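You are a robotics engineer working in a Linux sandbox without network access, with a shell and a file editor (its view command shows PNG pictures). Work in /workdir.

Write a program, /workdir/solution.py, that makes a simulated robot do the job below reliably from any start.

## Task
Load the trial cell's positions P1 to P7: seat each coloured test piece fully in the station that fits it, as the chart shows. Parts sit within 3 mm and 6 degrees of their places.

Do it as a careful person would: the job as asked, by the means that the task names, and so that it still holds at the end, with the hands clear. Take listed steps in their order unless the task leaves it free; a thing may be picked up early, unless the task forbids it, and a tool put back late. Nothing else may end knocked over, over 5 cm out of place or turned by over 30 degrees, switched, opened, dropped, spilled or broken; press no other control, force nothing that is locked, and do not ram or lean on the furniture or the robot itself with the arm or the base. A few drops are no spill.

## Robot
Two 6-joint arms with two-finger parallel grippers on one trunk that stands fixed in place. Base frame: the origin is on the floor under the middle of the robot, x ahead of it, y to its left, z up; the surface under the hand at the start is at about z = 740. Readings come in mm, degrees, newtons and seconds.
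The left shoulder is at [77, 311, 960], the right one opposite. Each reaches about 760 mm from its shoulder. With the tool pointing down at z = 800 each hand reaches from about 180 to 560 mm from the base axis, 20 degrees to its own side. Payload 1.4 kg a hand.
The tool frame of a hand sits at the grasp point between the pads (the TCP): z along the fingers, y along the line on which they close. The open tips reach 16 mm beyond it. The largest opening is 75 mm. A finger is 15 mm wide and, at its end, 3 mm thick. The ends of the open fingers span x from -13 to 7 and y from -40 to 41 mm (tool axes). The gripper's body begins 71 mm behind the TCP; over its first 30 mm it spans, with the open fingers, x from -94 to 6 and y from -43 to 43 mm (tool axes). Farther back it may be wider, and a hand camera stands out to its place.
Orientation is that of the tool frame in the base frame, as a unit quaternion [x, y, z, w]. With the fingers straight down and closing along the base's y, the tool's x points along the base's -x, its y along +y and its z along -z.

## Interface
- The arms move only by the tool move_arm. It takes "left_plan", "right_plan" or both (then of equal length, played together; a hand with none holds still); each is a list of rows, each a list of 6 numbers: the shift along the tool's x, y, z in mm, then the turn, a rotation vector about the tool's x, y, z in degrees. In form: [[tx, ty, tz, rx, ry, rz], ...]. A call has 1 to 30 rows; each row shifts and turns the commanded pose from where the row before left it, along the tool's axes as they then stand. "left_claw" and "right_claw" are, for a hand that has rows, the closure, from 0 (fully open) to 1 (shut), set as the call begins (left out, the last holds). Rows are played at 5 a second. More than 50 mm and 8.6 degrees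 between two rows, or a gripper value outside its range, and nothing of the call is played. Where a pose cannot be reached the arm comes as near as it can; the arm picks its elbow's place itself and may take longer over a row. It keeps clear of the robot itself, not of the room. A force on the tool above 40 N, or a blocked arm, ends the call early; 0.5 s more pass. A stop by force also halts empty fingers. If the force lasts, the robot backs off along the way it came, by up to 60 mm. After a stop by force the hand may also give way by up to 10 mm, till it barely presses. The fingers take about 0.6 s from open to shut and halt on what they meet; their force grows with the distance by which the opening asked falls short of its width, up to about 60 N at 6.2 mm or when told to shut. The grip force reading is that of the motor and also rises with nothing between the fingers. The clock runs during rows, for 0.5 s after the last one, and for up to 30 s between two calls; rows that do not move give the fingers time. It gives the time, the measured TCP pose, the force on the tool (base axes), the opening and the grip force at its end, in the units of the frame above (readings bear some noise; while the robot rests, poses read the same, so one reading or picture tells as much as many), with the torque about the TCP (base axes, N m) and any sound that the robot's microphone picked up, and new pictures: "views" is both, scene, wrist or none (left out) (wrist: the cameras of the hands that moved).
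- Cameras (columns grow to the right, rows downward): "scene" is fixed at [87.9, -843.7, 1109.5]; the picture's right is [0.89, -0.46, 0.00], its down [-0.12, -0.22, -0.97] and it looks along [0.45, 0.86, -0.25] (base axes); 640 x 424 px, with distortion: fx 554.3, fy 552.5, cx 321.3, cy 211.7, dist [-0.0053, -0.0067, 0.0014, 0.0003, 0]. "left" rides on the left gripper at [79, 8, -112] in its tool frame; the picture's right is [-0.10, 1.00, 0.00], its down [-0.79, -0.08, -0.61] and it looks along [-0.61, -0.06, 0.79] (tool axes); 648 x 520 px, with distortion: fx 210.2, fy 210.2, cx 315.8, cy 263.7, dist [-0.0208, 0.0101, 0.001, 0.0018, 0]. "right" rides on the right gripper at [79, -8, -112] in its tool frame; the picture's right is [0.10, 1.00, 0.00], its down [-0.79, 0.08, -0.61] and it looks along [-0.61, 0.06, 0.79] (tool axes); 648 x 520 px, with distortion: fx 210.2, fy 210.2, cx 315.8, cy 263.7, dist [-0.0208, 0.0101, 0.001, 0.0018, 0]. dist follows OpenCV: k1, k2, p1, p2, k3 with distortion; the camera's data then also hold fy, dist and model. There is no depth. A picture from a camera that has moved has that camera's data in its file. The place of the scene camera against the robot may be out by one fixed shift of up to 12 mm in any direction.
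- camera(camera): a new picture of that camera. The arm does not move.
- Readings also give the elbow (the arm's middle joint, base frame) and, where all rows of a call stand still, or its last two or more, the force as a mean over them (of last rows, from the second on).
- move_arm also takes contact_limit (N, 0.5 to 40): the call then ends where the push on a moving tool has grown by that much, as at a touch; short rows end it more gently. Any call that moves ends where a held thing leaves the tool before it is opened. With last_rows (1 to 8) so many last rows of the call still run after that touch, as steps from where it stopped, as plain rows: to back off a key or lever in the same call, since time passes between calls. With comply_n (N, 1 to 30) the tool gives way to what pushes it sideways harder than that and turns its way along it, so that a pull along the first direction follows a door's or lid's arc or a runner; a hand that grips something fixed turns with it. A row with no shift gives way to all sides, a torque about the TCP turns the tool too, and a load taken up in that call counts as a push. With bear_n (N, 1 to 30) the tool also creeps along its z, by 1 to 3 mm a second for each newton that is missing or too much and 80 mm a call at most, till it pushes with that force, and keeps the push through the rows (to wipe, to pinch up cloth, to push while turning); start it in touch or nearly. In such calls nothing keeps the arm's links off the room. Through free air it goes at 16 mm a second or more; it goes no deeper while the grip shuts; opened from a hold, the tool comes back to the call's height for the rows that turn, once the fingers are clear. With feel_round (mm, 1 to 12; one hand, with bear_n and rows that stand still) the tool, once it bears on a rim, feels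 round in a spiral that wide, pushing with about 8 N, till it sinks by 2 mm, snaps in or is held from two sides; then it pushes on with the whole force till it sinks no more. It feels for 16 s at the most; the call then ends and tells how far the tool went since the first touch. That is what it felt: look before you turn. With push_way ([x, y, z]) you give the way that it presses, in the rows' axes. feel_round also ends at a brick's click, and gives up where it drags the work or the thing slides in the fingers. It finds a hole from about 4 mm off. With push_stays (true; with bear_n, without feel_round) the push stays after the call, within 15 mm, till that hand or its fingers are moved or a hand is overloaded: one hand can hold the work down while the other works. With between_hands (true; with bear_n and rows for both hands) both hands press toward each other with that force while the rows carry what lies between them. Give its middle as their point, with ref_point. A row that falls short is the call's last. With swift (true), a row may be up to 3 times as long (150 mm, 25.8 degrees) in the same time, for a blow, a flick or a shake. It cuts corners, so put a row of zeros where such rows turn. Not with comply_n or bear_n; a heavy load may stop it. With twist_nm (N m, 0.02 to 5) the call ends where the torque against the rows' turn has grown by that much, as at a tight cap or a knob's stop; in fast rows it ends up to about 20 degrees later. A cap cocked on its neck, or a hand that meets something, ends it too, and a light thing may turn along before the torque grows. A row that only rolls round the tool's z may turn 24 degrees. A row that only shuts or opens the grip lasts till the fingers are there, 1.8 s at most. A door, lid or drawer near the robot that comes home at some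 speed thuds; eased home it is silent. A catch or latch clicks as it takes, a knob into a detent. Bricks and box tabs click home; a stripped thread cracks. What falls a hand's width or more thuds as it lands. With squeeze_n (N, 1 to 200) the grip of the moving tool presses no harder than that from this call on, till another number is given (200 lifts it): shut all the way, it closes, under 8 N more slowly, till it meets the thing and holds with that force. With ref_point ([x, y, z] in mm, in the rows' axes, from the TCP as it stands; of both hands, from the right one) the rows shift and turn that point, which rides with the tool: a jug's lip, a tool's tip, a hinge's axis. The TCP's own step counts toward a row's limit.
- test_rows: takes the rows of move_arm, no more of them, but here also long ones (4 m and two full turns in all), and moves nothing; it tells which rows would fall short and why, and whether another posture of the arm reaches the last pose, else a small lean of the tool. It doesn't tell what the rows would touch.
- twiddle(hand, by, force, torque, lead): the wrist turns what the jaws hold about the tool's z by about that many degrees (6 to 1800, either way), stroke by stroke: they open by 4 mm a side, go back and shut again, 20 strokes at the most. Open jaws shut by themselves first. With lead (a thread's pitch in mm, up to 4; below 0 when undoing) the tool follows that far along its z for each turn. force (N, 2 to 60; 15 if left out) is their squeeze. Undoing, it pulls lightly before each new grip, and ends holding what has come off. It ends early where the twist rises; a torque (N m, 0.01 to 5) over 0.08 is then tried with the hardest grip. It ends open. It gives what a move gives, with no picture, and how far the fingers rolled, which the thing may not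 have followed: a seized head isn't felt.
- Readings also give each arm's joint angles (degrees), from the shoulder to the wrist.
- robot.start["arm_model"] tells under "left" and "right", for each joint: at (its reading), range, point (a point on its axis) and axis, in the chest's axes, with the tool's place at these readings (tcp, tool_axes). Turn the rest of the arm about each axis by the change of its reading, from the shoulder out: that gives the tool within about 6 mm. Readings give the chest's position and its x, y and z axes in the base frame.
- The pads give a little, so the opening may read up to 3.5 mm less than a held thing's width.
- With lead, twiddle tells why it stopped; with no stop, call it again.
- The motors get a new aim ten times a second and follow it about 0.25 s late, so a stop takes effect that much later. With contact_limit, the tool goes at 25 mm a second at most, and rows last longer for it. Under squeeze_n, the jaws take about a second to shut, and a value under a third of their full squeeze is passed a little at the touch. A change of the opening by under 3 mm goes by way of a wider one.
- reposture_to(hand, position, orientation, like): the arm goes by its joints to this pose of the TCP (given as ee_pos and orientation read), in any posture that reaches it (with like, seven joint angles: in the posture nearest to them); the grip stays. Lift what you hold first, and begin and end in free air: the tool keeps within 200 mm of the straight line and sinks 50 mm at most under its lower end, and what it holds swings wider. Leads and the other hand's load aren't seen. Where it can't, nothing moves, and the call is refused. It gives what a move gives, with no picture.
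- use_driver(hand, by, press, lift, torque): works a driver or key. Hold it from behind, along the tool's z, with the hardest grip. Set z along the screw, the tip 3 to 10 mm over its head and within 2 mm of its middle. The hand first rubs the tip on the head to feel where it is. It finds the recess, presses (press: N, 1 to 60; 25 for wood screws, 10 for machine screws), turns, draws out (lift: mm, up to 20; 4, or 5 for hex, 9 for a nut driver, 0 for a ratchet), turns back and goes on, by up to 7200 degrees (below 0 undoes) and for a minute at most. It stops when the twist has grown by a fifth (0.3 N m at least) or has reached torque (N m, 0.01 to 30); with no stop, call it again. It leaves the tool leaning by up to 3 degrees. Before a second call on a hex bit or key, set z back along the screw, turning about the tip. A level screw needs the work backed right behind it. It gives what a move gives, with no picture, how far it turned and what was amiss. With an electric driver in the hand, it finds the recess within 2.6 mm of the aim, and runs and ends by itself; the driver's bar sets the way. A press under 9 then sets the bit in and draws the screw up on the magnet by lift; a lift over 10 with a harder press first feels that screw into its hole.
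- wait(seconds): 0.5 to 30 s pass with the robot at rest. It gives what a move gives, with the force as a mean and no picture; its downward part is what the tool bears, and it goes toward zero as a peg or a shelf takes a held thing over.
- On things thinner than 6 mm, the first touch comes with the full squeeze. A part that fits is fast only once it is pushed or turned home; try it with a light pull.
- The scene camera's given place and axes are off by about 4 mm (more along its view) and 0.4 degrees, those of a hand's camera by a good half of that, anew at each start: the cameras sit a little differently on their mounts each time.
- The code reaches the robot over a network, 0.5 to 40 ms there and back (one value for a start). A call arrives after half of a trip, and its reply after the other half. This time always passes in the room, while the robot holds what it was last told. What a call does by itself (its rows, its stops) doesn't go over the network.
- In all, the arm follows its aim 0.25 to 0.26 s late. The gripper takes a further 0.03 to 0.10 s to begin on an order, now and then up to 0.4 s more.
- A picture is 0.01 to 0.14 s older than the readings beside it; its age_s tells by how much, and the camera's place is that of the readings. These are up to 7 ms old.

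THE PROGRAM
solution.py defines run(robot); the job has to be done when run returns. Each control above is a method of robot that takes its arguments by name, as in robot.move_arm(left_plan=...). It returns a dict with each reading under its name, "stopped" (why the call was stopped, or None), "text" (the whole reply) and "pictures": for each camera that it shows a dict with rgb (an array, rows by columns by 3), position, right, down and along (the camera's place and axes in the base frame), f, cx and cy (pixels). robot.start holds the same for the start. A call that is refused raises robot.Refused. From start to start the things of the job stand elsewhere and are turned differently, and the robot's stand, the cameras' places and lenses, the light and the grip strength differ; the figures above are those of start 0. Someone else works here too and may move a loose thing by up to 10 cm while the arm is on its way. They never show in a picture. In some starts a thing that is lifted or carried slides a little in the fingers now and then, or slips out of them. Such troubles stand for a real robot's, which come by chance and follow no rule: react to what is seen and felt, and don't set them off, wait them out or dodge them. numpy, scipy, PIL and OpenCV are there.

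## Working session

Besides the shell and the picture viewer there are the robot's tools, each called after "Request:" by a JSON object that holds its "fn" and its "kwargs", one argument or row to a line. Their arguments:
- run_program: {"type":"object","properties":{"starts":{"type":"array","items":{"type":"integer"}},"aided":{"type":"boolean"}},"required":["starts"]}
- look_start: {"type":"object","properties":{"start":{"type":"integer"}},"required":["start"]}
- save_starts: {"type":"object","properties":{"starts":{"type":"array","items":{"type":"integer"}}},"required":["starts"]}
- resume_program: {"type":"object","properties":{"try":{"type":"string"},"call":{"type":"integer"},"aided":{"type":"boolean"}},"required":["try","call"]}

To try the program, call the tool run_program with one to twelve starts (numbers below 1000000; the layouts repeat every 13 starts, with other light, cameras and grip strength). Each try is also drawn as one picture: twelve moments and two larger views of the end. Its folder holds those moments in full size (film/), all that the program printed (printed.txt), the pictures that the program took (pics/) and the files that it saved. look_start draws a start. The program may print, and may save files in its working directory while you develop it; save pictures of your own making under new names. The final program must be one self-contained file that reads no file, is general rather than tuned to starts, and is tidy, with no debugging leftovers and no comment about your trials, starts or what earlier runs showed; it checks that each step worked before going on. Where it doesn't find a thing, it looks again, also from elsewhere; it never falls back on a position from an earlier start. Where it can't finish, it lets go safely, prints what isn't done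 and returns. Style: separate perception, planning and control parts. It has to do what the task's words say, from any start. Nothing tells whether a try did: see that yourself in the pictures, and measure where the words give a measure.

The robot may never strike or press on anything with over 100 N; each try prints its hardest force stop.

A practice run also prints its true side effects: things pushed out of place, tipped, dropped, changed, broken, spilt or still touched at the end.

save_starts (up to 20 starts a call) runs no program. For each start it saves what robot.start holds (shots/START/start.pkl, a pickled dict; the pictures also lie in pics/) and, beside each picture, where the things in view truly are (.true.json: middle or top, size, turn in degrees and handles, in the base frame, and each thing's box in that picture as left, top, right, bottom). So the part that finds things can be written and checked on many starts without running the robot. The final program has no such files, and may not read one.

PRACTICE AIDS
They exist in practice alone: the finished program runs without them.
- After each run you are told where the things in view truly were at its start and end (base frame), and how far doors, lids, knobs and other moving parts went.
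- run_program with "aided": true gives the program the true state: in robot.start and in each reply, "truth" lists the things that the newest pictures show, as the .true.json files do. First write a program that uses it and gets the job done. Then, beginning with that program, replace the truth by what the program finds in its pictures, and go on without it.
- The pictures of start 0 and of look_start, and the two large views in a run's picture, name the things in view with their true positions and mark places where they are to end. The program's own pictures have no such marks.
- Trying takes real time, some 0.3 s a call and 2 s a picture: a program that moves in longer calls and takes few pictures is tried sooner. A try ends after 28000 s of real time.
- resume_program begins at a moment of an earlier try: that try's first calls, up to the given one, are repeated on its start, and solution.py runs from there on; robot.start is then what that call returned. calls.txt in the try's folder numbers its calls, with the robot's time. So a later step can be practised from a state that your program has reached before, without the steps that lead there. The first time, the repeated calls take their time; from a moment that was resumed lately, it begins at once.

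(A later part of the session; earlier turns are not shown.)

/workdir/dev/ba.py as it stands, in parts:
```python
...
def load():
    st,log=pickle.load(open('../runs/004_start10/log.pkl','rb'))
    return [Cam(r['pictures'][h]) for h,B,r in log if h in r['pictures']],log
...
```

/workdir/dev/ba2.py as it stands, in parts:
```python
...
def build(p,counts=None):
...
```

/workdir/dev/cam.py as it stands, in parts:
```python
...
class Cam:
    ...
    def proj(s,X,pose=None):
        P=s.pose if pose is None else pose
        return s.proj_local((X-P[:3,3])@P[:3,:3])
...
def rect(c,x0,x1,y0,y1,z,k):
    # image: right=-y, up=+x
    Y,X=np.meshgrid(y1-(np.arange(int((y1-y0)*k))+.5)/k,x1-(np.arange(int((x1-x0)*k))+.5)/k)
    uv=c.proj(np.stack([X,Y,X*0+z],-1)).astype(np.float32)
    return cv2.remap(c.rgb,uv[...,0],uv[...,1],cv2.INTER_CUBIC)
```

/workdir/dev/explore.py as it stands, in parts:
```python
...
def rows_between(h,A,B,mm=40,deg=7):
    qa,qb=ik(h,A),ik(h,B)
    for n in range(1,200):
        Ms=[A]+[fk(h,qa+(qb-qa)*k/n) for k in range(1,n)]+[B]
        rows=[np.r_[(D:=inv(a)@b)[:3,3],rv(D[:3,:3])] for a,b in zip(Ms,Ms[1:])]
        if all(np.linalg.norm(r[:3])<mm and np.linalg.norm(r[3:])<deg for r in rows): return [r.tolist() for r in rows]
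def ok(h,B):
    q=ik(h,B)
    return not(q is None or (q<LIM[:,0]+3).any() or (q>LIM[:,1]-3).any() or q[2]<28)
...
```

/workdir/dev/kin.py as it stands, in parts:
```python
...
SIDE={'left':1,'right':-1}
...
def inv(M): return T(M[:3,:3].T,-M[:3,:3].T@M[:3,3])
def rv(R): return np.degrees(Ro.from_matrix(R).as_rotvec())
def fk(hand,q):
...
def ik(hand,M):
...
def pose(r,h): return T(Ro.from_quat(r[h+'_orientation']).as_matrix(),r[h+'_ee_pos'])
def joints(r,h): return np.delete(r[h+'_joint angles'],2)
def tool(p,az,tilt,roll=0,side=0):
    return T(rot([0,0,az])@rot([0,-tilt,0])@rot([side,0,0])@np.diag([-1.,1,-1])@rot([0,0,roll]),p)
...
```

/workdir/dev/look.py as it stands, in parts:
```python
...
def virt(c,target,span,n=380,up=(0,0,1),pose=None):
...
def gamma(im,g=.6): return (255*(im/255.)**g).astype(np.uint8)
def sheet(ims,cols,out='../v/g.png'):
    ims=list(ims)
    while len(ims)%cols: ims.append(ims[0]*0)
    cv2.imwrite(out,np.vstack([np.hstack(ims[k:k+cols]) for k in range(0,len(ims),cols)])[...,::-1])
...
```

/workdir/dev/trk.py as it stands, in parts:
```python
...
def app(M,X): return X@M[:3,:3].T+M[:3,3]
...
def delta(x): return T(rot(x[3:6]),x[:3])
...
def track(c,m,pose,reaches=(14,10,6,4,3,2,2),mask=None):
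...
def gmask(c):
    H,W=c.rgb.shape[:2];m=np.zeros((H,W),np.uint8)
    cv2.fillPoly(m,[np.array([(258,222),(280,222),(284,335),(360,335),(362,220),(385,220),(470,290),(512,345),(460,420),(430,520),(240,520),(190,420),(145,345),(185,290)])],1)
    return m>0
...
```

View /workdir/v/g.png

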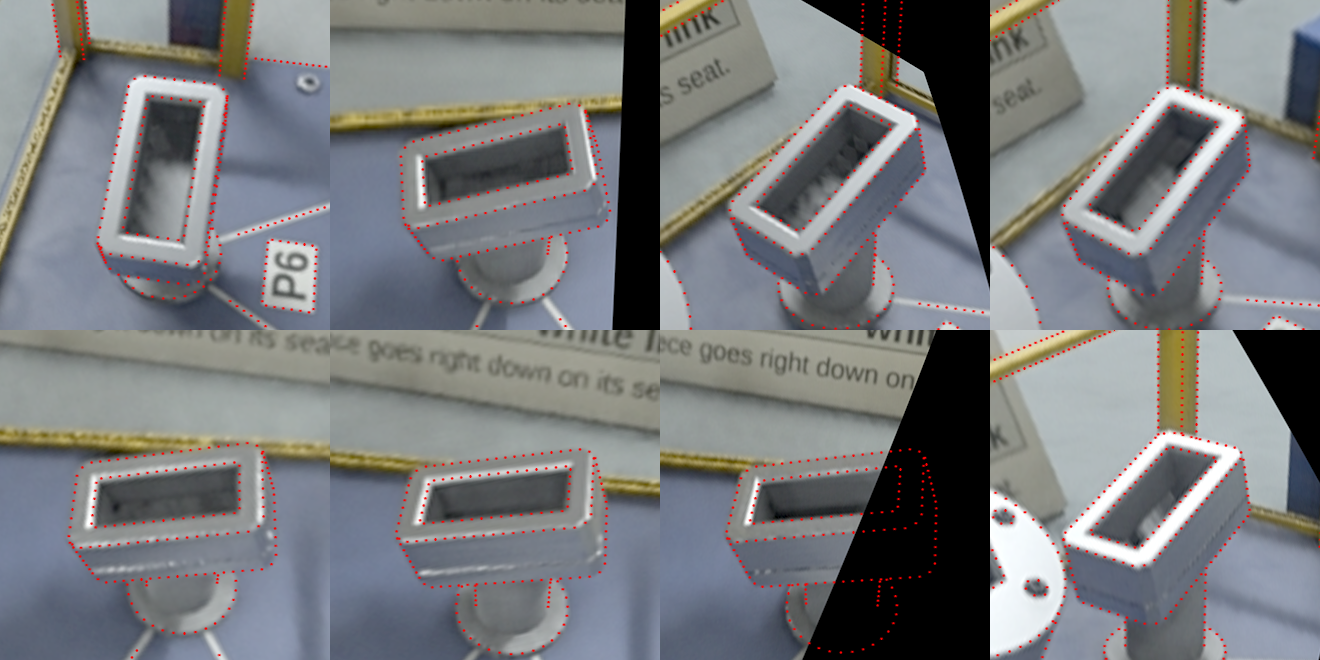

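```bash
cd /workdir/dev; cat > cal.py <<'E'
from ba import *
from scipy.optimize import least_squares
cams,log=load();p,poses=pickle.load(open('poses3.pkl','rb'))
idx=[i for i in range(len(log)) if i not in(28,57)]
H=[log[i][0] for i in idx];Q=np.array([joints(log[i][2],log[i][0]) for i in idx]);QC=np.array([ik(log[i][0],log[i][1]) for i in idx])
TC=[inv(pose(log[i][2],log[i][0]))@cams[i].read for i in idx]
print(np.std([t[:3,3] for t,h in zip(TC,H) if h=='left'],0),TC[0],TC[-1])
# per picture: joint error that explains the true pose
def res(x,mode,show=False):
    F=T(rot(x[3:6]),x[:3]);out=[]
    for n,i in enumerate(idx):
        h=H[n];y=x[6:36] if h=='left' else x[36:66];q=Q[n]
        a=np.radians(q[1]);b=np.radians(q[1]+q[2]-90-13.8)
        M=fk(h,q);com=M@[-20,0,-120,1];az=-SIDE[h]*np.radians(q[0]);rr=(com[0]-60)*np.cos(az)+(com[1]-300*SIDE[h])*np.sin(az)
        t2=(rr-20)/400;t3=(rr-20-264*np.sin(a))/250;t4=(rr-20-264*np.sin(a)-252*np.cos(b))/100
        dq=y[:6]+(mode>0)*np.array([0,y[12]*t2,y[13]*t3,y[14]*t4,0,0])+(mode>1)*y[15:21]*np.sign(Q[n]-QC[n])+(mode>2)*y[21:27]*(Q[n]-QC[n])
        C=fk(h,q+dq)@inv(M)@cams[i].read@delta(y[6:12])
        E=inv(C)@F@poses[i];out.append(np.r_[E[:3,3],rv(E[:3,:3])*4])
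    out=np.array(out)
    if show: return out
    return np.r_[out.ravel(),x[6:]*.2,x[3:5]*10,(x[2]-752)*.1]
for mode in range(4):
    x=np.zeros(66);x[:3]=500,0,752
    s=least_squares(res,x,args=(mode,),loss='soft_l1');o=res(s.x,mode,True)/[1,1,1,4,4,4]
    print(mode,'rms',o.std(0),'med',np.median(np.abs(o),0),'F',s.x[:6]);print(s.x[6:33]);print(s.x[36:63])
print(np.c_[Q-QC,o][::2])
E
python3 cal.py
```

```text
[0.26 0.21 0.15] [[  -0.1    -0.79   -0.61   79.65]
 [   1.     -0.08   -0.06    8.02]
 [   0.     -0.61    0.79 -112.  ]
 [   0.      0.      0.      1.  ]] [[   0.1    -0.79   -0.61   79.61]
 [   1.      0.08    0.06   -8.42]
 [   0.     -0.61    0.79 -111.36]
 [   0.      0.      0.      1.  ]]
0 rms [0.7  0.8  0.76 0.15 0.15 0.16] med [0.54 0.55 0.6  0.09 0.1  0.11] F [514.25   4.53 752.35   0.06   0.2    0.71]
[-0.73  0.23  0.23  0.16  0.22  2.41 -1.06  0.06  1.33 -0.18 -0.58  0.83  0.    0.   -0.   -0.    0.    0.   -0.    0.    0.    0.    0.    0.
  0.    0.   -0.  ]
[ 0.47 -0.07  0.08 -1.24 -0.52 -2.06 -0.76  3.09 -5.72 -0.31  0.52 -0.47  0.    0.    0.    0.    0.    0.    0.    0.    0.    0.    0.    0.
  0.    0.    0.  ]
1 rms [0.67 0.8  0.71 0.15 0.15 0.15] med [0.49 0.5  0.42 0.08 0.1  0.1 ] F [513.7    4.59 754.58   0.05   0.15   0.72]
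[-0.7  -0.73  0.81  0.21  0.23  2.41 -1.   -0.18  1.56 -0.15 -0.53  0.83  0.54 -0.54  0.65  0.    0.    0.   -0.   -0.   -0.   -0.   -0.    0.
  0.    0.   -0.  ]
[ 0.52 -1.07  0.71 -1.15 -0.49 -2.05 -0.77  3.12 -5.59 -0.3   0.5  -0.47  0.64 -0.62  0.59  0.    0.    0.    0.    0.    0.    0.    0.    0.
  0.    0.    0.  ]
2 rms [0.45 0.41 0.41 0.1  0.09 0.08] med [0.26 0.3  0.28 0.05 0.06 0.05] F [513.12   4.53 752.11   0.01   0.41   0.71]
[-0.77 -0.98  0.73  0.33  0.04  2.24 -1.27 -0.67  2.8  -0.23 -0.44  0.72  0.88 -0.41  0.42  0.14  0.09  0.03  0.05  0.11  0.08 -0.    0.    0.
 -0.   -0.   -0.  ]
[ 0.5  -0.73  0.47 -1.12 -0.56 -1.99 -0.94  3.48 -5.71 -0.36  0.5  -0.5   0.7  -0.52  0.49  0.1   0.04 -0.    0.02  0.11  0.07  0.    0.    0.
  0.    0.    0.  ]
3 rms [0.33 0.34 0.31 0.09 0.07 0.08] med [0.22 0.21 0.22 0.05 0.04 0.05] F [512.65   4.45 752.21  -0.     0.47   0.67]
[-0.76 -0.96  0.72  0.41 -0.02  2.22 -1.3  -0.44  2.81 -0.24 -0.44  0.71  0.86 -0.39  0.34  0.05  0.02  0.04  0.04 -0.1   0.02  0.38  0.04  0.
  0.01  0.23  0.08]
[ 0.51 -0.89  0.48 -1.12 -0.55 -1.99 -0.98  3.71 -5.95 -0.35  0.45 -0.47  0.81 -0.48  0.5   0.03 -0.04 -0.   -0.01 -0.01 -0.14  0.4   0.06  0.01
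  0.06  0.14  0.25]
[[-0.   -1.22  1.12  1.01  0.54 -0.45 -0.56 -0.21  0.22  0.01  0.08  0.12]
 [ 0.03 -1.65 -0.02 -1.28 -1.25 -1.01  0.49 -0.09  0.29 -0.07 -0.05 -0.05]
 [-0.49 -2.    1.91 -1.32  1.03  0.55 -0.06  0.51 -0.    0.    0.03  0.03]
 [ 0.18 -1.91  2.54 -1.58 -0.45 -0.81 -0.3  -0.06  0.34  0.03  0.04 -0.03]
 [ 0.22  2.11 -0.58  0.85  0.87 -1.09 -0.19  0.31 -0.03  0.06  0.05  0.03]
 [-0.09 -1.64  0.28  0.22  1.16  0.53 -0.54 -0.35  0.13  0.05  0.05  0.15]
 [ 0.32  2.   -0.42 -0.35 -0.92 -1.01  0.07 -0.09  0.52 -0.08  0.19  0.2 ]
 [ 0.28  1.95 -0.29 -0.97 -0.8  -0.87  0.33 -0.11 -0.25 -0.1  -0.02 -0.06]
 [ 0.39 -1.82  1.93  0.77 -0.71 -0.8  -0.    0.14  0.02 -0.14 -0.12 -0.03]
 [-0.49  1.64 -0.29 -0.96 -0.69  0.59  0.24  0.24  0.18  0.08  0.09  0.04]
 [ 0.32  1.19 -0.65 -0.83 -0.87  0.53  0.01 -0.07 -0.34  0.04 -0.17 -0.1 ]
 [ 0.34 -1.33  1.5   0.86 -0.59 -0.77 -0.09  0.64 -0.1   0.09 -0.06 -0.08]
 [ 0.22  1.38 -0.65  0.86  0.69 -0.78 -0.16 -0.45 -0.45  0.11 -0.04 -0.04]
 [-0.42  1.42  0.03 -1.25  1.02  0.65 -0.02 -0.07 -0.01  0.01 -0.05  0.01]
 [-0.1  -1.03  1.08  1.13  0.39  0.64 -0.39  0.02  0.22 -0.08  0.14  0.09]
 [-0.06 -1.59  1.34 -1.03 -0.45  1.04  0.21 -0.45  0.21 -0.05  0.13 -0.11]
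 [ 0.1  -1.25  0.9  -0.26 -1.31 -0.55  0.5   0.11 -0.21 -0.05 -0.04 -0.07]
 [-0.05 -0.09 -0.94  1.03  0.63  0.83 -0.45  0.43  0.21 -0.14  0.06 -0.05]
 [-0.06 -1.09  0.22 -0.06  0.62  0.91  0.27 -0.13  0.22 -0.02 -0.02 -0.08]
 [ 0.17  2.34 -1.18 -0.07  0.76 -1.04  0.31 -0.06 -0.28  0.05 -0.1  -0.08]
 [ 0.36  2.12 -0.99  1.08  0.77 -0.73 -0.12  0.36  0.05  0.02 -0.03  0.01]
 [ 0.19  0.06 -0.45  0.6   1.17 -0.86  0.22  0.02 -0.16  0.05  0.    0.04]
 [ 0.35 -1.65  1.59 -1.12  1.24  1.1   0.65  0.15 -0.32  0.01 -0.05 -0.02]
 [ 0.09 -1.68  1.56 -0.68 -0.48  0.95 -0.21  0.14  0.05 -0.02 -0.06 -0.01]
 [ 0.36  1.45 -0.69  0.69  0.77 -0.75 -0.57 -0.27  0.08  0.07  0.04  0.03]
 [ 0.5  -1.02  0.99 -0.52  1.2   0.95 -0.02  0.57  0.08  0.02 -0.06  0.09]
 [ 0.24 -1.66  1.78  0.26 -0.85 -0.91 -0.01 -0.16 -0.18 -0.06 -0.02  0.03]
 [ 0.09  1.57 -0.92  1.08  0.86  0.05 -0.08  0.43  0.58  0.17  0.04  0.04]]
```

```bash
cd /workdir; cat > solution.py <<'E'
import sys,os,pickle,time
sys.path.insert(0,'/workdir/dev')
import numpy as np
from kin import *
from explore import rows_between,ok
def run(robot):
    r=robot.start
    log=[];pics=[]
    cmd={h:pose(r,h) for h in SIDE}
    def play(h,Ms,views='none',**kw):
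        nonlocal r
        Ms=[cmd[h]]+Ms
        rows=[np.r_[(D:=inv(a)@b)[:3,3],rv(D[:3,:3])].tolist() for a,b in zip(Ms,Ms[1:])]
        r=robot.move_arm(**{h+'_plan':rows},views=views,**kw);cmd[h]=Ms[-1]
    def go(h,B,views='none',**kw):
        nonlocal r
        assert ok(h,B),(h,B)
        rows=rows_between(h,cmd[h],B)+[[0]*6]*2
        while rows:
            r=robot.move_arm(**{h+'_plan':rows[:30]},views=views if len(rows)<=30 else 'none',**kw);rows=rows[30:]
        cmd[h]=B
        if r['stopped']: print('STOP',r['stopped'])
    h='left'
    B=tool([540,250,900],-6,20);go(h,B);q0=ik(h,B);q=q0.copy()
    def rec(tag): log.append((tag,q.copy(),joints(r,h),pose(r,h),r[h+'_wrist_force']))
    rec('go')
    for d,n in((1,22),(-1,26),(1,22)):
        for k in range(n):
            q=q+d*.25*np.array([.4,1,-1,1,1,1]);play(h,[fk(h,q)]);rec('step')
    for k in range(3):
        r=robot.wait(seconds=1);rec('wait')
    rng=np.random.default_rng(0)
    for mode in range(3):
      for t in range(4):
        q=q0+rng.normal(size=6)*3;go(h,fk(h,q));rec('go')
        A=np.array([.6,2.2,1.8,1.5,1.4,1.3])*[1,1,-1,1,1,1]
        if mode==0: seq=[(-1)**k*(1.6-k*.1) for k in range(14)]
        if mode==1: seq=[(-1)**(k//2)*(1.4-k*.05) for k in range(20)]
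        if mode==2: seq=[(-1)**(k//3)*(1.3-k*.03) for k in range(27)]
        play(h,[fk(h,q+A*s) for s in seq]+[fk(h,q)]);rec(f'dither{mode}')
    go(h,tool([400,90,930],-30,0))
    for R in (tool([370,-110,950],7,85,0,-62),tool([330,-90,890],7,60,0,-60),tool([400,-100,990],7,70,0,-60)):
        print(R,ik('right',R))
        go('right',R)
        for roll,claw in ((0,0),(-45,0),(-100,0),(45,0),(100,0),(100,1),(0,1)):
            go(h,tool([400,110,930],-30,0,roll),'none',left_claw=claw)
            p=robot.camera(camera='right');pics.append((r,p))
    print(p.keys())
    pickle.dump((log,pics),open('log.pkl','wb'))
E
cd dev; python3 -c "
from explore import *
for R in (tool([370,-110,950],7,85,0,-62),tool([330,-90,890],7,60,0,-60),tool([400,-100,990],7,70,0,-60)): print(R[:3,2],ik('right',R),ok('right',R))
for R in (tool([370,-110,950],7,85,0,62),tool([330,-90,890],7,60,0,60),tool([400,-100,990],7,70,0,60)): print(R[:3,2],ik('right',R),ok('right',R))
"
```

```text
[ 0.6 -0.8 -0. ] [ 56.2  55.   72.7 135.8 158.6 169.6] False
[ 0.5 -0.8 -0.3] [ 59.7  54.9  73.3 111.4 150.4 126.4] False
[ 0.6 -0.8 -0.2] [ 52.2  54.8  52.2 131.9 160.6 132.9] False
[ 0.4  0.9 -0. ] [  7.9   6.9 155.4 -67.5  28.9   0.2] True
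[ 0.3  0.9 -0.3] [ 14.4   7.9 156.9 -50.   36.6   6.2] True
[ 0.4  0.9 -0.2] [  9.5  -0.1 137.7 -29.   32.4   1.6] True
```

```bash
cd /workdir; sed -i 's/,0,-62)/,0,62)/; s/,0,-60)/,0,60)/g' solution.py; grep -n "for R in" solution.py
```

```text
42:    for R in (tool([370,-110,950],7,85,0,62),tool([330,-90,890],7,60,0,60),tool([400,-100,990],7,70,0,60)):
```

Request:
{"fn": "run_program", "kwargs": {
  "starts": [10],
  "aided": true
}}

```text
start 10: the program ran to its end; ended at 201 s after 144 calls; force stops 0; side effects: none; picture: runs/005_start10/film.png
truly, at the start (base frame, mm): round slug middle [541.0, 295.0, 767.0], turned -56.0 degrees; square block middle [613.0, -246.0, 767.0], turned -100.0 degrees; hollow bush middle [517.0, -279.0, 762.0], turned 48.0 degrees; hexagon plug middle [538.0, 359.0, 768.0], turned -118.0 degrees; short shaft middle [588.0, 446.0, 755.0], turned -121.0 degrees; flat key middle [405.0, 362.0, 764.0], turned -93.0 degrees; two-hole link middle [458.0, -385.0, 751.0], turned 71.0 degrees
truly, at the end (base frame, mm): round slug middle [541.0, 295.0, 767.0], turned -56.0 degrees; square block middle [613.0, -246.0, 767.0], turned -100.0 degrees; hollow bush middle [517.0, -279.0, 762.0], turned 48.0 degrees; hexagon plug middle [538.0, 359.0, 768.0], turned -118.0 degrees; short shaft middle [588.0, 446.0, 755.0], turned -121.0 degrees; flat key middle [405.0, 362.0, 764.0], turned -93.0 degrees
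[[  -0.1   -0.9    0.4  370. ]
 [  -0.     0.4    0.9 -110. ]
 [  -1.     0.1   -0.   950. ]
 [   0.     0.     0.     1. ]] [  7.9   6.9 155.4 -67.5  28.9   0.2]
[[ -0.5  -0.8   0.3 330. ]
 [ -0.1   0.4   0.9 -90. ]
 [ -0.9   0.4  -0.3 890. ]
 [  0.    0.    0.    1. ]] [ 14.4   7.9 156.9 -50.   36.6   6.2]
[[  -0.3   -0.9    0.4  400. ]
 [  -0.     0.4    0.9 -100. ]
 [  -0.9    0.3   -0.2  990. ]
 [   0.     0.     0.     1. ]] [  9.5  -0.1 137.7 -29.   32.4   1.6]
dict_keys(['stopped', 'text', 'taken', 'truth', 'pictures'])
```

```bash
cd /workdir/dev; python3 -c "
import pickle,numpy as np,cv2
from look import *
np.set_printoptions(precision=2,suppress=True,linewidth=170)
log,pics=pickle.load(open('../runs/005_start10/log.pkl','rb'))
for i,(tag,qc,q,M,F) in enumerate(log): 
    if tag!='step' or i<50: print(i,tag,q-qc,(q-log[i-1][2]), *((M[:3,3]-fk('left',qc)[:3,3],) if tag!='step' else ()))
sheet([gamma(p['pictures']['right']['rgb'][:330,130:520],.5) for r,p in pics[:12]],4)
"
```

```text
0 go [-0.05 -1.09  1.    0.99 -0.48 -0.65] [-4.8 -5.2 -0.9  7.3 -0.8 -2.7] [-7.8  0.3  3.1]
1 step [-0.05 -1.34  1.25  0.44 -0.63 -0.7 ] [ 0.1  0.   0.  -0.3  0.1  0.2]
2 step [-0.05 -1.59  1.5   0.19 -0.78 -0.65] [0.1 0.  0.  0.  0.1 0.3]
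3 step [-0.15 -1.34  1.15 -0.06 -1.03 -0.7 ] [ 0.   0.5 -0.6  0.   0.   0.2]
4 step [-0.25 -1.59  1.4  -0.31 -0.88 -0.75] [0.  0.  0.  0.  0.4 0.2]
5 step [-0.35 -1.34  1.15 -0.56 -0.83 -0.7 ] [ 0.   0.5 -0.5  0.   0.3  0.3]
6 step [-0.45 -1.59  1.4  -0.81 -0.98 -0.85] [0.  0.  0.  0.  0.1 0.1]
7 step [-0.55 -1.54  1.45 -0.96 -1.03 -0.7 ] [ 0.   0.3 -0.2  0.1  0.2  0.4]
8 step [-0.65 -1.69  1.7  -1.11 -1.18 -0.75] [0.  0.1 0.  0.1 0.1 0.2]
9 step [-0.45 -1.44  1.15 -0.76 -0.93 -0.9 ] [ 0.3  0.5 -0.8  0.6  0.5  0.1]
10 step [-0.55 -1.49  1.3  -0.81 -0.98 -0.65] [ 0.   0.2 -0.1  0.2  0.2  0.5]
11 step [-0.65 -1.64  1.55 -1.06 -1.13 -0.8 ] [0.  0.1 0.  0.  0.1 0.1]
12 step [-0.55 -1.29  1.   -0.81 -0.98 -0.95] [ 0.2  0.6 -0.8  0.5  0.4  0.1]
13 step [-0.55 -1.54  1.25 -1.06 -1.03 -0.6 ] [0.1 0.  0.  0.  0.2 0.6]
14 step [-0.55 -1.79  1.4  -1.31 -0.78 -0.65] [ 0.1  0.  -0.1  0.   0.5  0.2]
15 step [-0.65 -1.74  1.65 -1.46 -0.93 -0.8 ] [0.  0.3 0.  0.1 0.1 0.1]
16 step [-0.45 -1.49  1.3  -0.81 -0.78 -0.75] [ 0.3  0.5 -0.6  0.9  0.4  0.3]
17 step [-0.55 -1.64  1.45 -0.96 -0.93 -0.9 ] [ 0.   0.1 -0.1  0.1  0.1  0.1]
18 step [-0.65 -1.59  1.7  -1.21 -1.18 -1.05] [0.  0.3 0.  0.  0.  0.1]
19 step [-0.55 -1.84  1.85 -1.36 -0.73 -0.7 ] [ 0.2  0.  -0.1  0.1  0.7  0.6]
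20 step [-0.55 -1.79  1.9  -1.41 -0.98 -0.85] [ 0.1  0.3 -0.2  0.2  0.   0.1]
21 step [-0.55 -1.54  1.55 -1.16 -0.83 -0.9 ] [ 0.1  0.5 -0.6  0.5  0.4  0.2]
22 step [-0.55 -1.49  1.5  -1.11 -1.08 -0.95] [ 0.1  0.3 -0.3  0.3  0.   0.2]
23 step [-0.45 -1.24  1.25 -0.76 -0.63 -0.5 ] [0.  0.  0.  0.1 0.2 0.2]
24 step [-0.35 -0.99  1.   -0.61 -0.38 -0.25] [ 0.   0.   0.  -0.1  0.   0. ]
25 step [-0.25 -0.74  0.75 -0.26 -0.13  0.  ] [0.  0.  0.  0.1 0.  0. ]
26 step [-0.15 -0.59  0.5  -0.11  0.02  0.15] [ 0.  -0.1  0.  -0.1 -0.1 -0.1]
27 step [-0.15 -0.34  0.25  0.14  0.27  0.4 ] [-0.1  0.   0.   0.   0.   0. ]
28 step [-0.15 -0.09  0.    0.39  0.42  0.65] [-0.1  0.   0.   0.  -0.1  0. ]
29 step [ 0.05  0.16 -0.25  0.44  0.67  0.8 ] [ 0.1  0.   0.  -0.2  0.  -0.1]
30 step [ 0.05  0.41 -0.5   0.69  0.92  0.95] [-0.1  0.   0.   0.   0.  -0.1]
31 step [ 0.05  0.66 -0.75  0.74  0.87  1.  ] [-0.1  0.   0.  -0.2 -0.3 -0.2]
32 step [ 0.15  0.91 -0.9   0.89  0.92  0.95] [ 0.   0.   0.1 -0.1 -0.2 -0.3]
33 step [ 0.25  1.16 -1.15  1.14  0.87  0.8 ] [ 0.   0.   0.   0.  -0.3 -0.4]
34 step [ 0.35  1.31 -0.6   0.79  0.92  0.65] [ 0.  -0.1  0.8 -0.6 -0.2 -0.4]
35 step [ 0.35  1.56 -0.85  0.94  1.07  0.8 ] [-0.1  0.   0.  -0.1 -0.1 -0.1]
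36 step [ 0.45  1.81 -0.7   0.69  0.92  0.65] [ 0.   0.   0.4 -0.5 -0.4 -0.4]
37 step [ 0.55  2.06 -0.95  0.94  1.07  0.8 ] [ 0.   0.   0.   0.  -0.1 -0.1]
38 step [ 0.65  1.91 -0.4   0.69  1.12  0.95] [ 0.  -0.4  0.8 -0.5 -0.2 -0.1]
39 step [ 0.65  1.96 -0.45  0.54  1.07  0.7 ] [-0.1 -0.2  0.2 -0.4 -0.3 -0.5]
40 step [ 0.55  2.11 -0.7   0.79  1.22  0.75] [-0.2 -0.1  0.   0.  -0.1 -0.2]
41 step [ 0.55  2.16 -0.95  0.94  1.07  0.8 ] [-0.1 -0.2  0.  -0.1 -0.4 -0.2]
42 step [ 0.55  2.31 -1.1   0.99  1.02  0.85] [-0.1 -0.1  0.1 -0.2 -0.3 -0.2]
43 step [ 0.45  2.06 -0.75  0.94  1.07  0.9 ] [-0.2 -0.5  0.6 -0.3 -0.2 -0.2]
44 step [ 0.45  2.11 -0.9   0.79  0.92  0.65] [-0.1 -0.2  0.1 -0.4 -0.4 -0.5]
45 step [ 0.55  2.26 -0.95  0.94  1.07  0.8 ] [ 0.  -0.1  0.2 -0.1 -0.1 -0.1]
46 step [ 0.65  2.11 -1.    1.09  1.12  1.05] [ 0.  -0.4  0.2 -0.1 -0.2  0. ]
47 step [ 0.55  2.06 -0.85  1.04  0.87  0.6 ] [-0.2 -0.3  0.4 -0.3 -0.5 -0.7]
48 step [ 0.45  2.11 -1.    1.09  0.82  0.65] [-0.2 -0.2  0.1 -0.2 -0.3 -0.2]
49 step [ 0.25  1.86 -0.55  0.54  0.47  0.3 ] [-0.1  0.   0.2 -0.3 -0.1 -0.1]
71 wait [-0.55 -1.49  1.2  -0.91 -0.88 -0.75] [ 0.   0.  -0.1  0.   0.   0. ] [0.14 2.54 6.38]
72 wait [-0.55 -1.49  1.2  -0.91 -0.88 -0.75] [0. 0. 0. 0. 0. 0.] [0.14 2.34 6.38]
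73 wait [-0.55 -1.49  1.2  -0.91 -0.88 -0.75] [0. 0. 0. 0. 0. 0.] [0.24 2.24 6.38]
74 go [ 0.48  1.6  -0.12  0.38  1.03  0.57] [-0.4 -1.8  5.1 -2.9 -4.2 -2.1] [ -3.4   -1.26 -11.89]
75 dither0 [ 0.28  0.9   0.48 -0.12  0.53  0.17] [-0.2 -0.7  0.6 -0.5 -0.5 -0.4] [-3.1  -0.46 -9.69]
76 go [-0.06 -1.33  1.31  0.69  0.69  0.83] [ 3.2  1.  -3.2 -3.3 -0.1 -0.3] [-6.59  3.19  3.68]
77 dither0 [-0.06  0.37  0.81 -0.31  0.49  0.13] [ 0.   1.7 -0.5 -1.  -0.2 -0.7] [-2.69  2.09 -7.12]
78 go [ 0.03  1.66  1.14 -1.01  0.35  0.6 ] [-10.8  -2.2  -1.3   0.9   0.1  -0.6] [ -1.98  -0.12 -19.68]
79 dither0 [ 0.03  0.86  0.74 -0.41  0.25  0.1 ] [ 0.  -0.8 -0.4  0.6 -0.1 -0.5] [ -1.88   0.68 -10.88]
80 go [ 0.02 -0.92 -1.21 -0.51  0.51 -0.5 ] [ 8.2  2.   1.4  6.2 -0.1  1.4] [ 9.3   0.64 12.62]
81 dither0 [-0.08  0.58  0.09 -0.11  0.31 -0.  ] [-0.1  1.5  1.3  0.4 -0.2  0.5] [-0.6   1.44 -4.48]
82 go [-0.36  1.83  1.13  0.86 -0.21  0.39] [ 1.2 -1.6 -0.8 -5.9  0.1  0. ] [ -9.87   4.27 -21.64]
83 dither1 [-0.06  0.13  0.03  0.06  0.19 -0.11] [ 0.3 -1.7 -1.1 -0.8  0.4 -0.5] [-0.77  0.77 -1.54]
84 go [ 0.08  0.93 -1.32 -0.63 -0.53 -0.41] [-5.6 -0.1  0.4  3.7  1.3  0.1] [ 7.5  -1.99 -0.65]
85 dither1 [ 0.08  0.13  0.38 -0.13  0.07 -0.01] [ 0.  -0.8  1.7  0.5  0.6  0.4] [-1.2  -0.39 -2.95]
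86 go [-0.48 -0.   -0.65 -0.89  1.2  -0.69] [ 0.5  0.1  1.8  2.1 -3.3  2.8] [7.03 7.09 3.1 ]
87 dither1 [ 0.02  0.4   0.35 -0.09  0.1   0.01] [ 0.5  0.4  1.   0.8 -1.1  0.7] [-1.57  0.19 -4.4 ]
88 go [-0.18 -1.34  1.11  0.93 -0.96 -0.53] [ 5.8  1.  -0.8 -4.4  7.1  0.8] [-7.45  0.08  4.35]
89 dither1 [ 0.02  0.36  0.21  0.03  0.14 -0.03] [ 0.2  1.7 -0.9 -0.9  1.1  0.5] [-1.55  0.78 -3.65]
90 go [-0.45 -1.24 -0.07  1.02  0.93  0.88] [ 0.9  0.   0.  -1.7 -3.6 -3. ] [-0.6   6.06  9.32]
91 dither2 [ 0.05  0.36  0.53 -0.08  0.13 -0.02] [ 0.5  1.6  0.6 -1.1 -0.8 -0.9] [-2.7   0.26 -5.68]
92 go [-0.38  2.02  0.41 -0.9   1.07  0.64] [-9.7 -1.1  0.1  4.9 -2.6 -3.3] [ -1.05   5.82 -18.04]
93 dither2 [ 0.02  0.32  0.21  0.    0.17 -0.06] [ 0.4 -1.7 -0.2  0.9 -0.9 -0.7] [-1.45  0.42 -3.74]
94 go [-0.24  1.72 -0.92  1.28 -0.87 -0.77] [ 2.3 -3.3  2.8 -2.3  3.5  0.5] [-2.71 -0.09 -9.14]
95 dither2 [ 0.06  0.42 -0.22  0.28  0.13 -0.07] [ 0.3 -1.3  0.7 -1.   1.   0.7] [-0.61 -0.49 -2.64]
96 go [-0.1  -0.95  1.3   0.9   0.56 -0.6 ] [ 5.9  6.1 -1.8 -4.5 -0.4  2.3] [-7.83  4.44  0.65]
97 dither2 [0.   0.15 0.   0.3  0.16 0.  ] [ 0.1  1.1 -1.3 -0.6 -0.4  0.6] [-1.33  0.74 -1.05]
```

View /workdir/v/g.png

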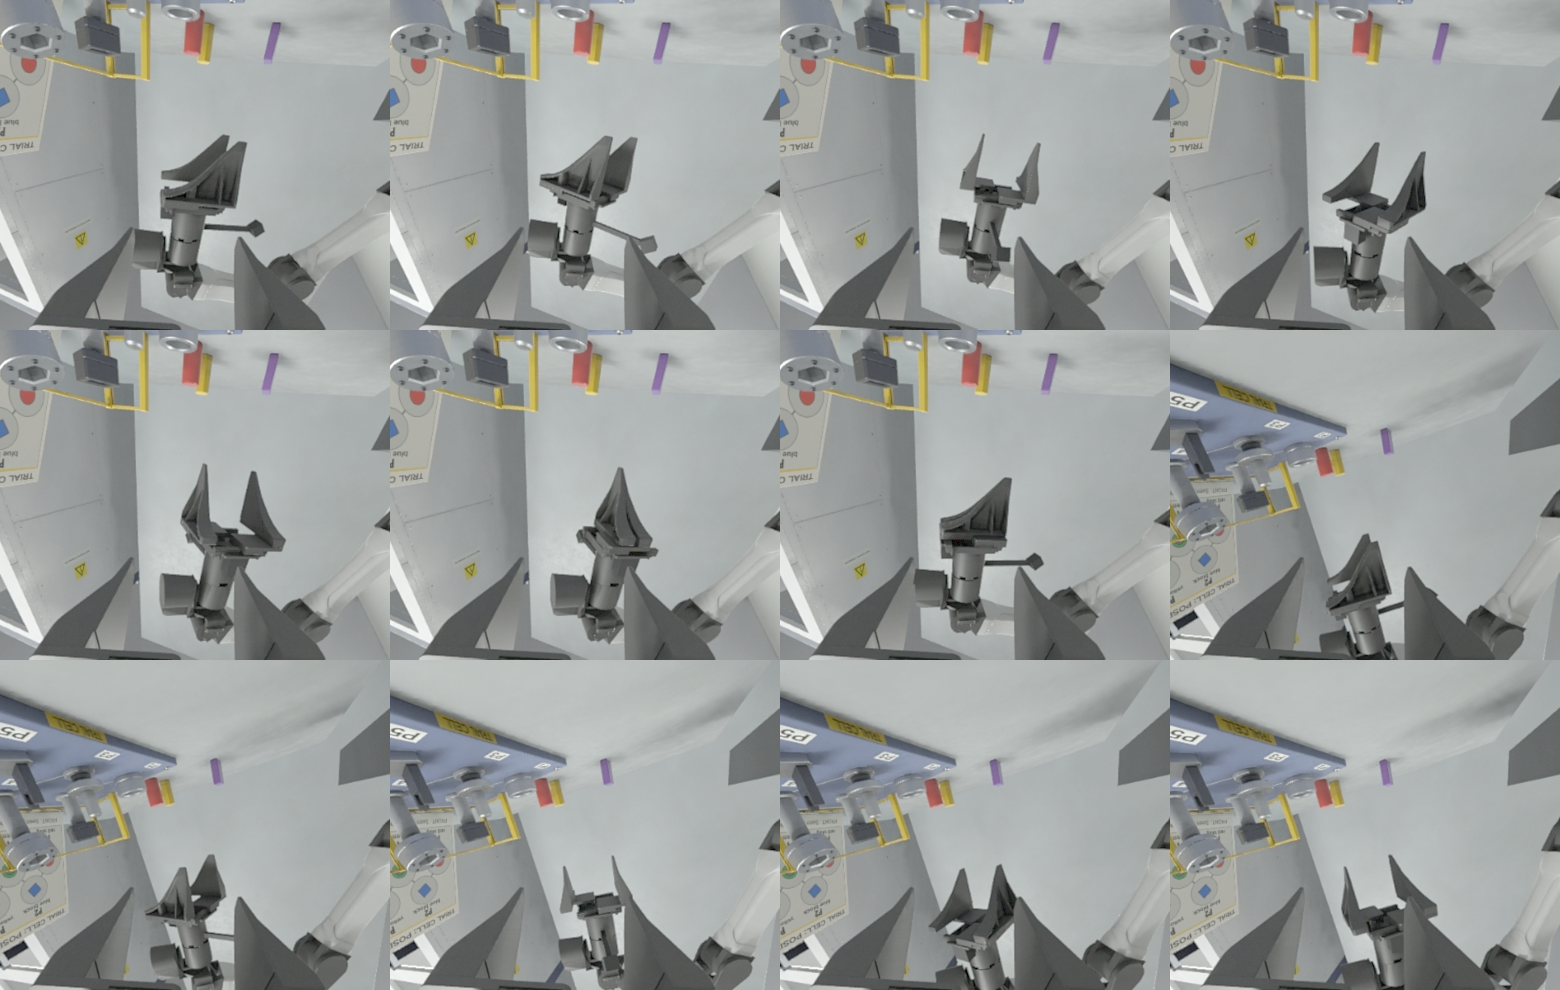

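```bash
cd /workdir/dev; cat > gr.py <<'E'
from look import *
log,pics=pickle.load(open('../runs/005_start10/log.pkl','rb'))
X={'left':([-0.73,0.23,0.23,0.16,0.22,2.41+.8],[-1.06,0.06,1.33,-0.18,-0.58,0.83]),'right':([0.47,-0.07,0.08,-1.24,-0.52,-2.06],[-0.76,3.09,-5.72,-0.31,0.52,-0.47])}
def rel(i):
    r,p=pics[i];c=Cam(p['pictures']['right'])
    C=fk('right',joints(r,'right')+X['right'][0])@inv(pose(r,'right'))@c.read@T(rot(X['right'][1][3:]),X['right'][1][:3])
    c.pose=inv(fk('left',joints(r,'left')+X['left'][0]))@C;return c
def plane(c,ax,val,k=2.5):
    u=np.arange(-140,110,1/k);v=np.arange(-200,30,1/k);U,V=np.meshgrid(u,v)
    P=np.stack([U,U*0+val,V] if ax=='y' else [U*0+val,U,V],-1);uv=c.proj(P).astype(np.float32)
    im=gamma(cv2.remap(c.rgb,uv[...,0],uv[...,1],cv2.INTER_CUBIC),.5)
    for a in range(-140,110,20):
        for b in range(-200,30,20): cv2.circle(im,(int((a+140)*k),int((b+200)*k)),3 if a==b==0 else 1,(255,0,0),-1)
        cv2.putText(im,str(a),(int((a+140)*k)-10,10),0,.35,(255,0,0))
    for b in range(-200,30,20): cv2.putText(im,str(b),(0,int((b+200)*k)+4),0,.35,(255,0,0))
    print(c.pose[:3,3]);return im
sheet([plane(rel(6),'y',0),plane(rel(0),'y',-37.5),plane(rel(2),'x',5),plane(rel(5),'x',0)],2)
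E
python3 gr.py
```

```text
[ -99.08421771 -326.74765149   52.19846893]
[ -94.96966902 -329.17228372   36.49509421]
[340.16795839 -42.5257648   38.20797048]
[-318.07791857  149.28500952   34.30928772]
```

View /workdir/v/g.png

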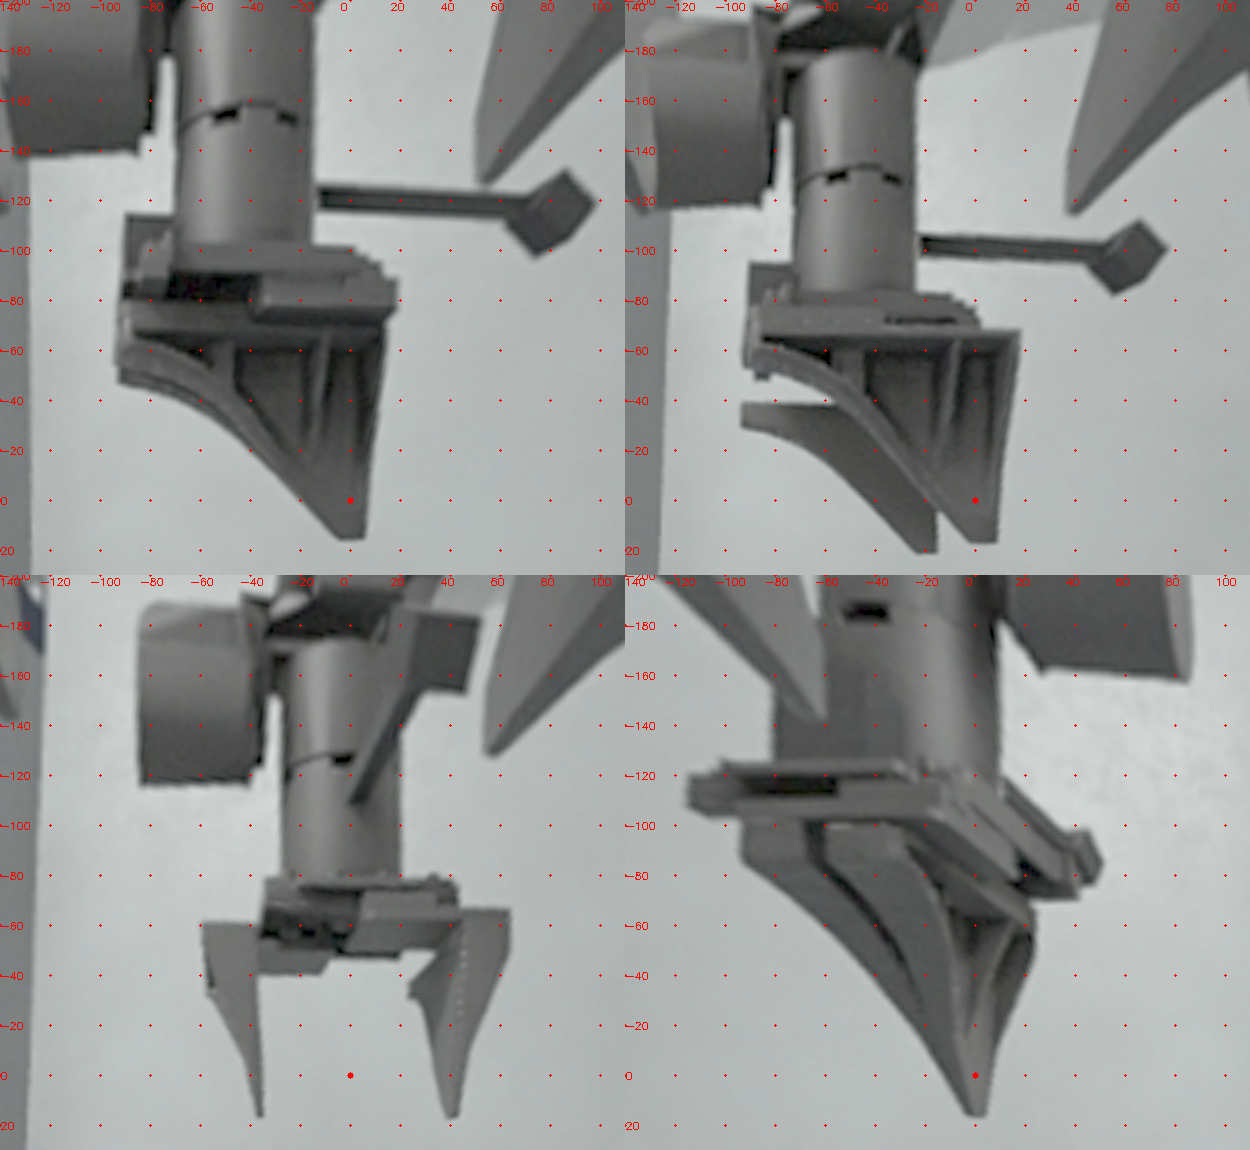

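```bash
cd /workdir/dev; cat > findfix.py <<'E'
from ba2 import *
from scipy.signal import fftconvolve
p,_=pickle.load(open('poses3.pkl','rb'));m=build(p)
def find(c):
    k=.2;im=rect(c,-300,1100,-1000,1000,752,k).astype(np.float32)+4
    b=np.log(im[...,2]/im[...,0]);b-=np.median(b[im.sum(2)>150]);blue=((b>.22)&(im.sum(2)>60))*1.
    best=[]
    for yaw in range(-90,90,3):
        g=np.arange(-60,61)/k;Y,X=np.meshgrid(-g,-g);a=np.radians(yaw);u=X*np.cos(a)+Y*np.sin(a);v=Y*np.cos(a)-X*np.sin(a)
        t=((u>-71)&(u<165)&(abs(v)<224))*2.-((u>-100)&(u<195)&(abs(v)<254));t[t<0]*=1.5
        s=cv2.filter2D(blue,-1,t,borderType=cv2.BORDER_CONSTANT);i,j=np.unravel_index(s.argmax(),s.shape)
        best.append((s.max(),1100-(i+.5)/k,1000-(j+.5)/k,yaw))
    return max(best)
out={};ims=[]
for s in range(13):
    d=pickle.load(open(f'../shots/{s}/start.pkl','rb'));c=Cam(d['pictures']['scene'])
    sc,x,y,yaw=find(c);best=None;rng=np.random.default_rng(0)
    for t in range(12):
        e=rng.normal(size=3)*[6,6,1.5]*(t>0)
        P,q=track(c,m,inv(T(rot([0,0,yaw+e[2]]),[x+e[0],y+e[1],752]))@c.read,(6,4,3,2,2))
        if best is None or q>best[1]: best=P,q
    F=c.read@inv(best[0]);print(s,round(sc),x,y,yaw,F[:3,3],rv(F[:3,:3]),round(best[1],2));out[s]=best[0],F
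    c.pose=best[0];im=gamma(rect(c,-500,500,-750,750,-12,.26),.7)
    for a in range(-400,500,100):
        for b in range(-700,800,100): cv2.circle(im,(int((750-b)*.26),int((500-a)*.26)),2 if a==b==0 else 1,(255,0,0),-1)
    cv2.putText(im,str(s),(3,15),0,.5,(255,255,0));ims.append(im)
pickle.dump(out,open('fix.pkl','wb'));sheet(ims,4)
E
time python3 findfix.py
```

```text
0 2203 557.5 -2.5 0 [562.42   7.55 757.64] [-0.03 -0.27 -0.07] 0.84
1 2294 607.5 -37.5 0 [606.65 -43.97 769.69] [ 0.23 -0.12 -0.03] 0.85
2 2468 517.5 -107.5 0 [ 516.05 -108.62  763.8 ] [-0.02 -0.4   0.03] 0.88
3 1576 607.5 62.5 3 [615.79  56.9  753.58] [ 0.5  -0.23  0.24] 0.91
4 2306 317.5 -467.5 -45 [ 314.85 -468.24  762.94] [ -0.01   0.05 -44.69] 0.83
5 1756 522.5 7.5 0 [523.69   5.83 762.28] [ 0.23 -0.48  0.23] 0.9
6 1716 557.5 2.5 0 [557.31   4.03 757.6 ] [ 0.05 -0.76 -0.12] 0.81
7 1436 502.5 -92.5 3 [513.   -97.13 760.85] [ 0.33 -0.18 -0.06] 0.89
8 2278 557.5 -67.5 0 [557.41 -59.25 759.58] [-0.03  0.34 -0.04] 0.88
9 2474 502.5 -47.5 0 [504.95 -44.52 760.61] [ 0.24 -0.09  0.52] 0.88
10 1779 502.5 -2.5 0 [503.68  -8.11 752.3 ] [ 0.01  0.24 -0.47] 0.92
11 2118 512.5 132.5 0 [507.72 101.87 769.33] [-3.8  -0.33 -1.01] 0.57
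12 984 502.5 47.5 3 [512.31  47.87 769.9 ] [-0.12 -0.25 -0.09] 0.89
real	0m22.828s
user	0m22.356s
sys	0m0.388s
```

View /workdir/v/g.png

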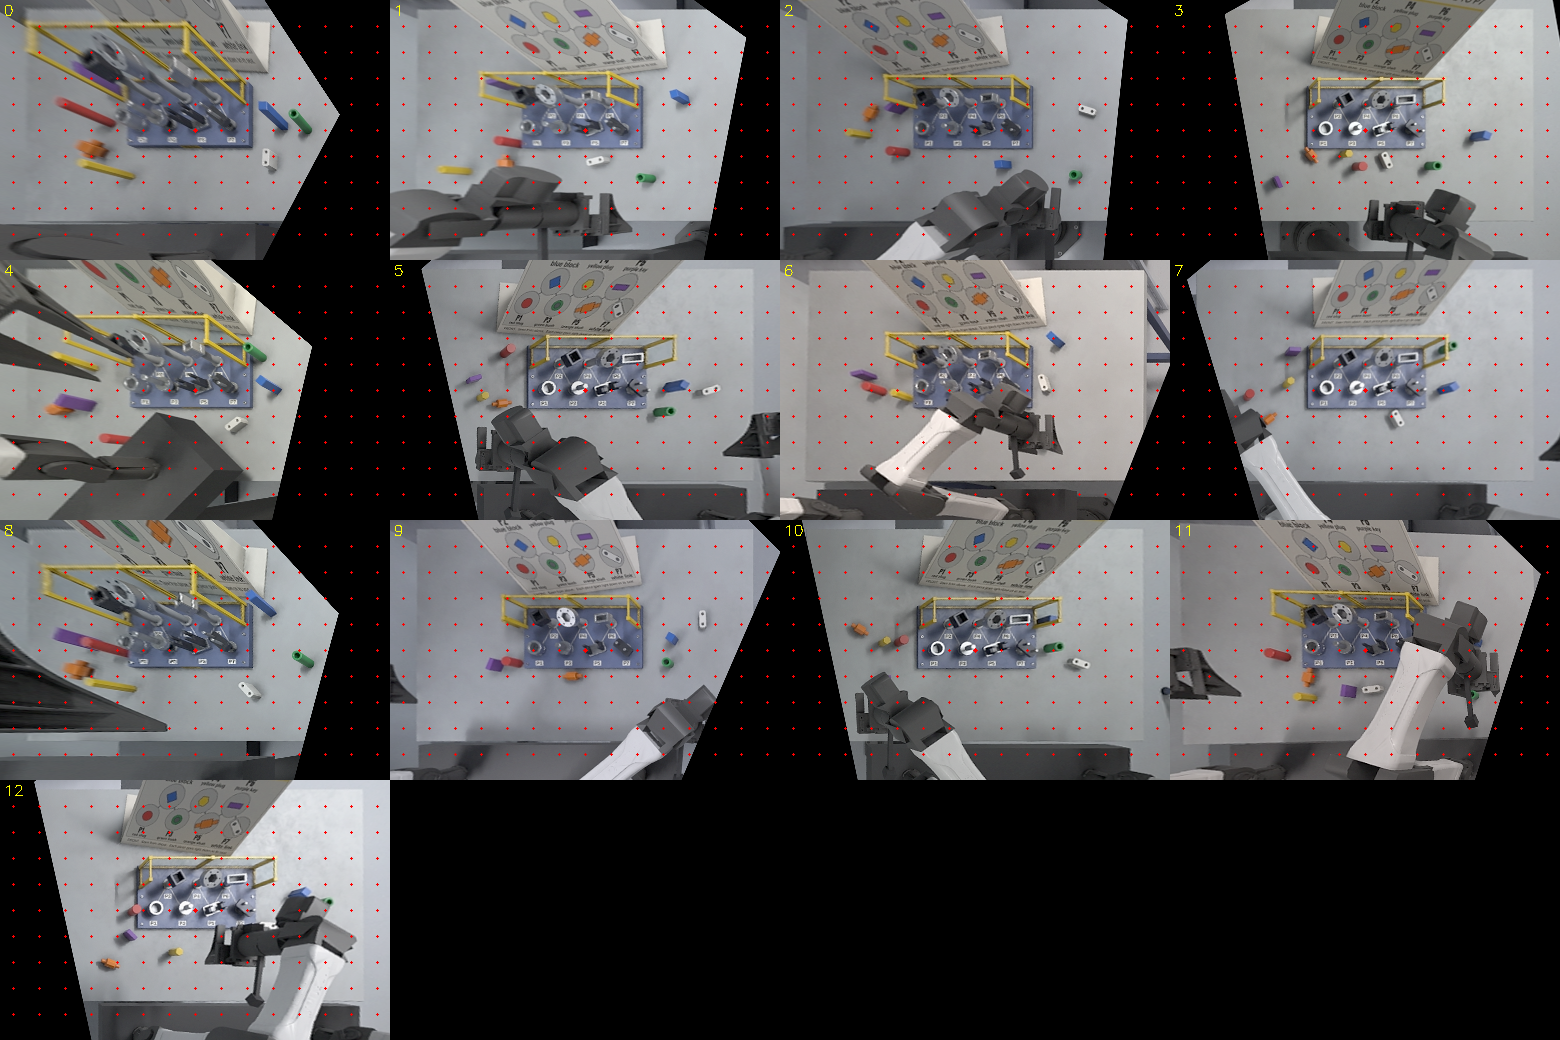

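```bash
cd /workdir/dev; cat > pc.py <<'E'
from ba import *
cams,log=load();p,poses=pickle.load(open('poses3.pkl','rb'))
truth={'slug':[541,295,767],'block':[613,-246,767],'bush':[517,-279,762],'hex':[538,359,768],'shaft':[588,446,755],'key':[405,362,764],'link':[458,-385,751]}
F=T(rot([0,0,.7]),[513,4.5,752]);ims=[]
for n,X in truth.items():
    c=[]
    for i,(cam,P) in enumerate(zip(cams,poses)):
        uv=cam.proj(np.array(X,float),F@P);L=app(inv(F@P),np.array(X,float))
        if L[2]>0 and 30<uv[0]<620 and 30<uv[1]<300 and not gmask(cam)[int(uv[1]),int(uv[0])]: c.append((L[2],i))
    for _,i in sorted(c)[:2]: ims.append(gamma(virt(cams[i],X,100,250,pose=F@poses[i])[0],.8))
a=np.vstack([np.hstack(ims[:6]),np.hstack(ims[6:12])]);d=pickle.load(open('../shots/5/start.pkl','rb'))
b=gamma(cv2.resize(d['pictures']['left']['rgb'][210:440,140:515],None,fx=4,fy=4,interpolation=cv2.INTER_CUBIC),.5)
cv2.imwrite('../v/g.png',np.vstack([a,np.hstack(ims[12:]+[ims[0]*0]*4),b])[...,::-1])
E
python3 pc.py
```

```text
(no output)
```

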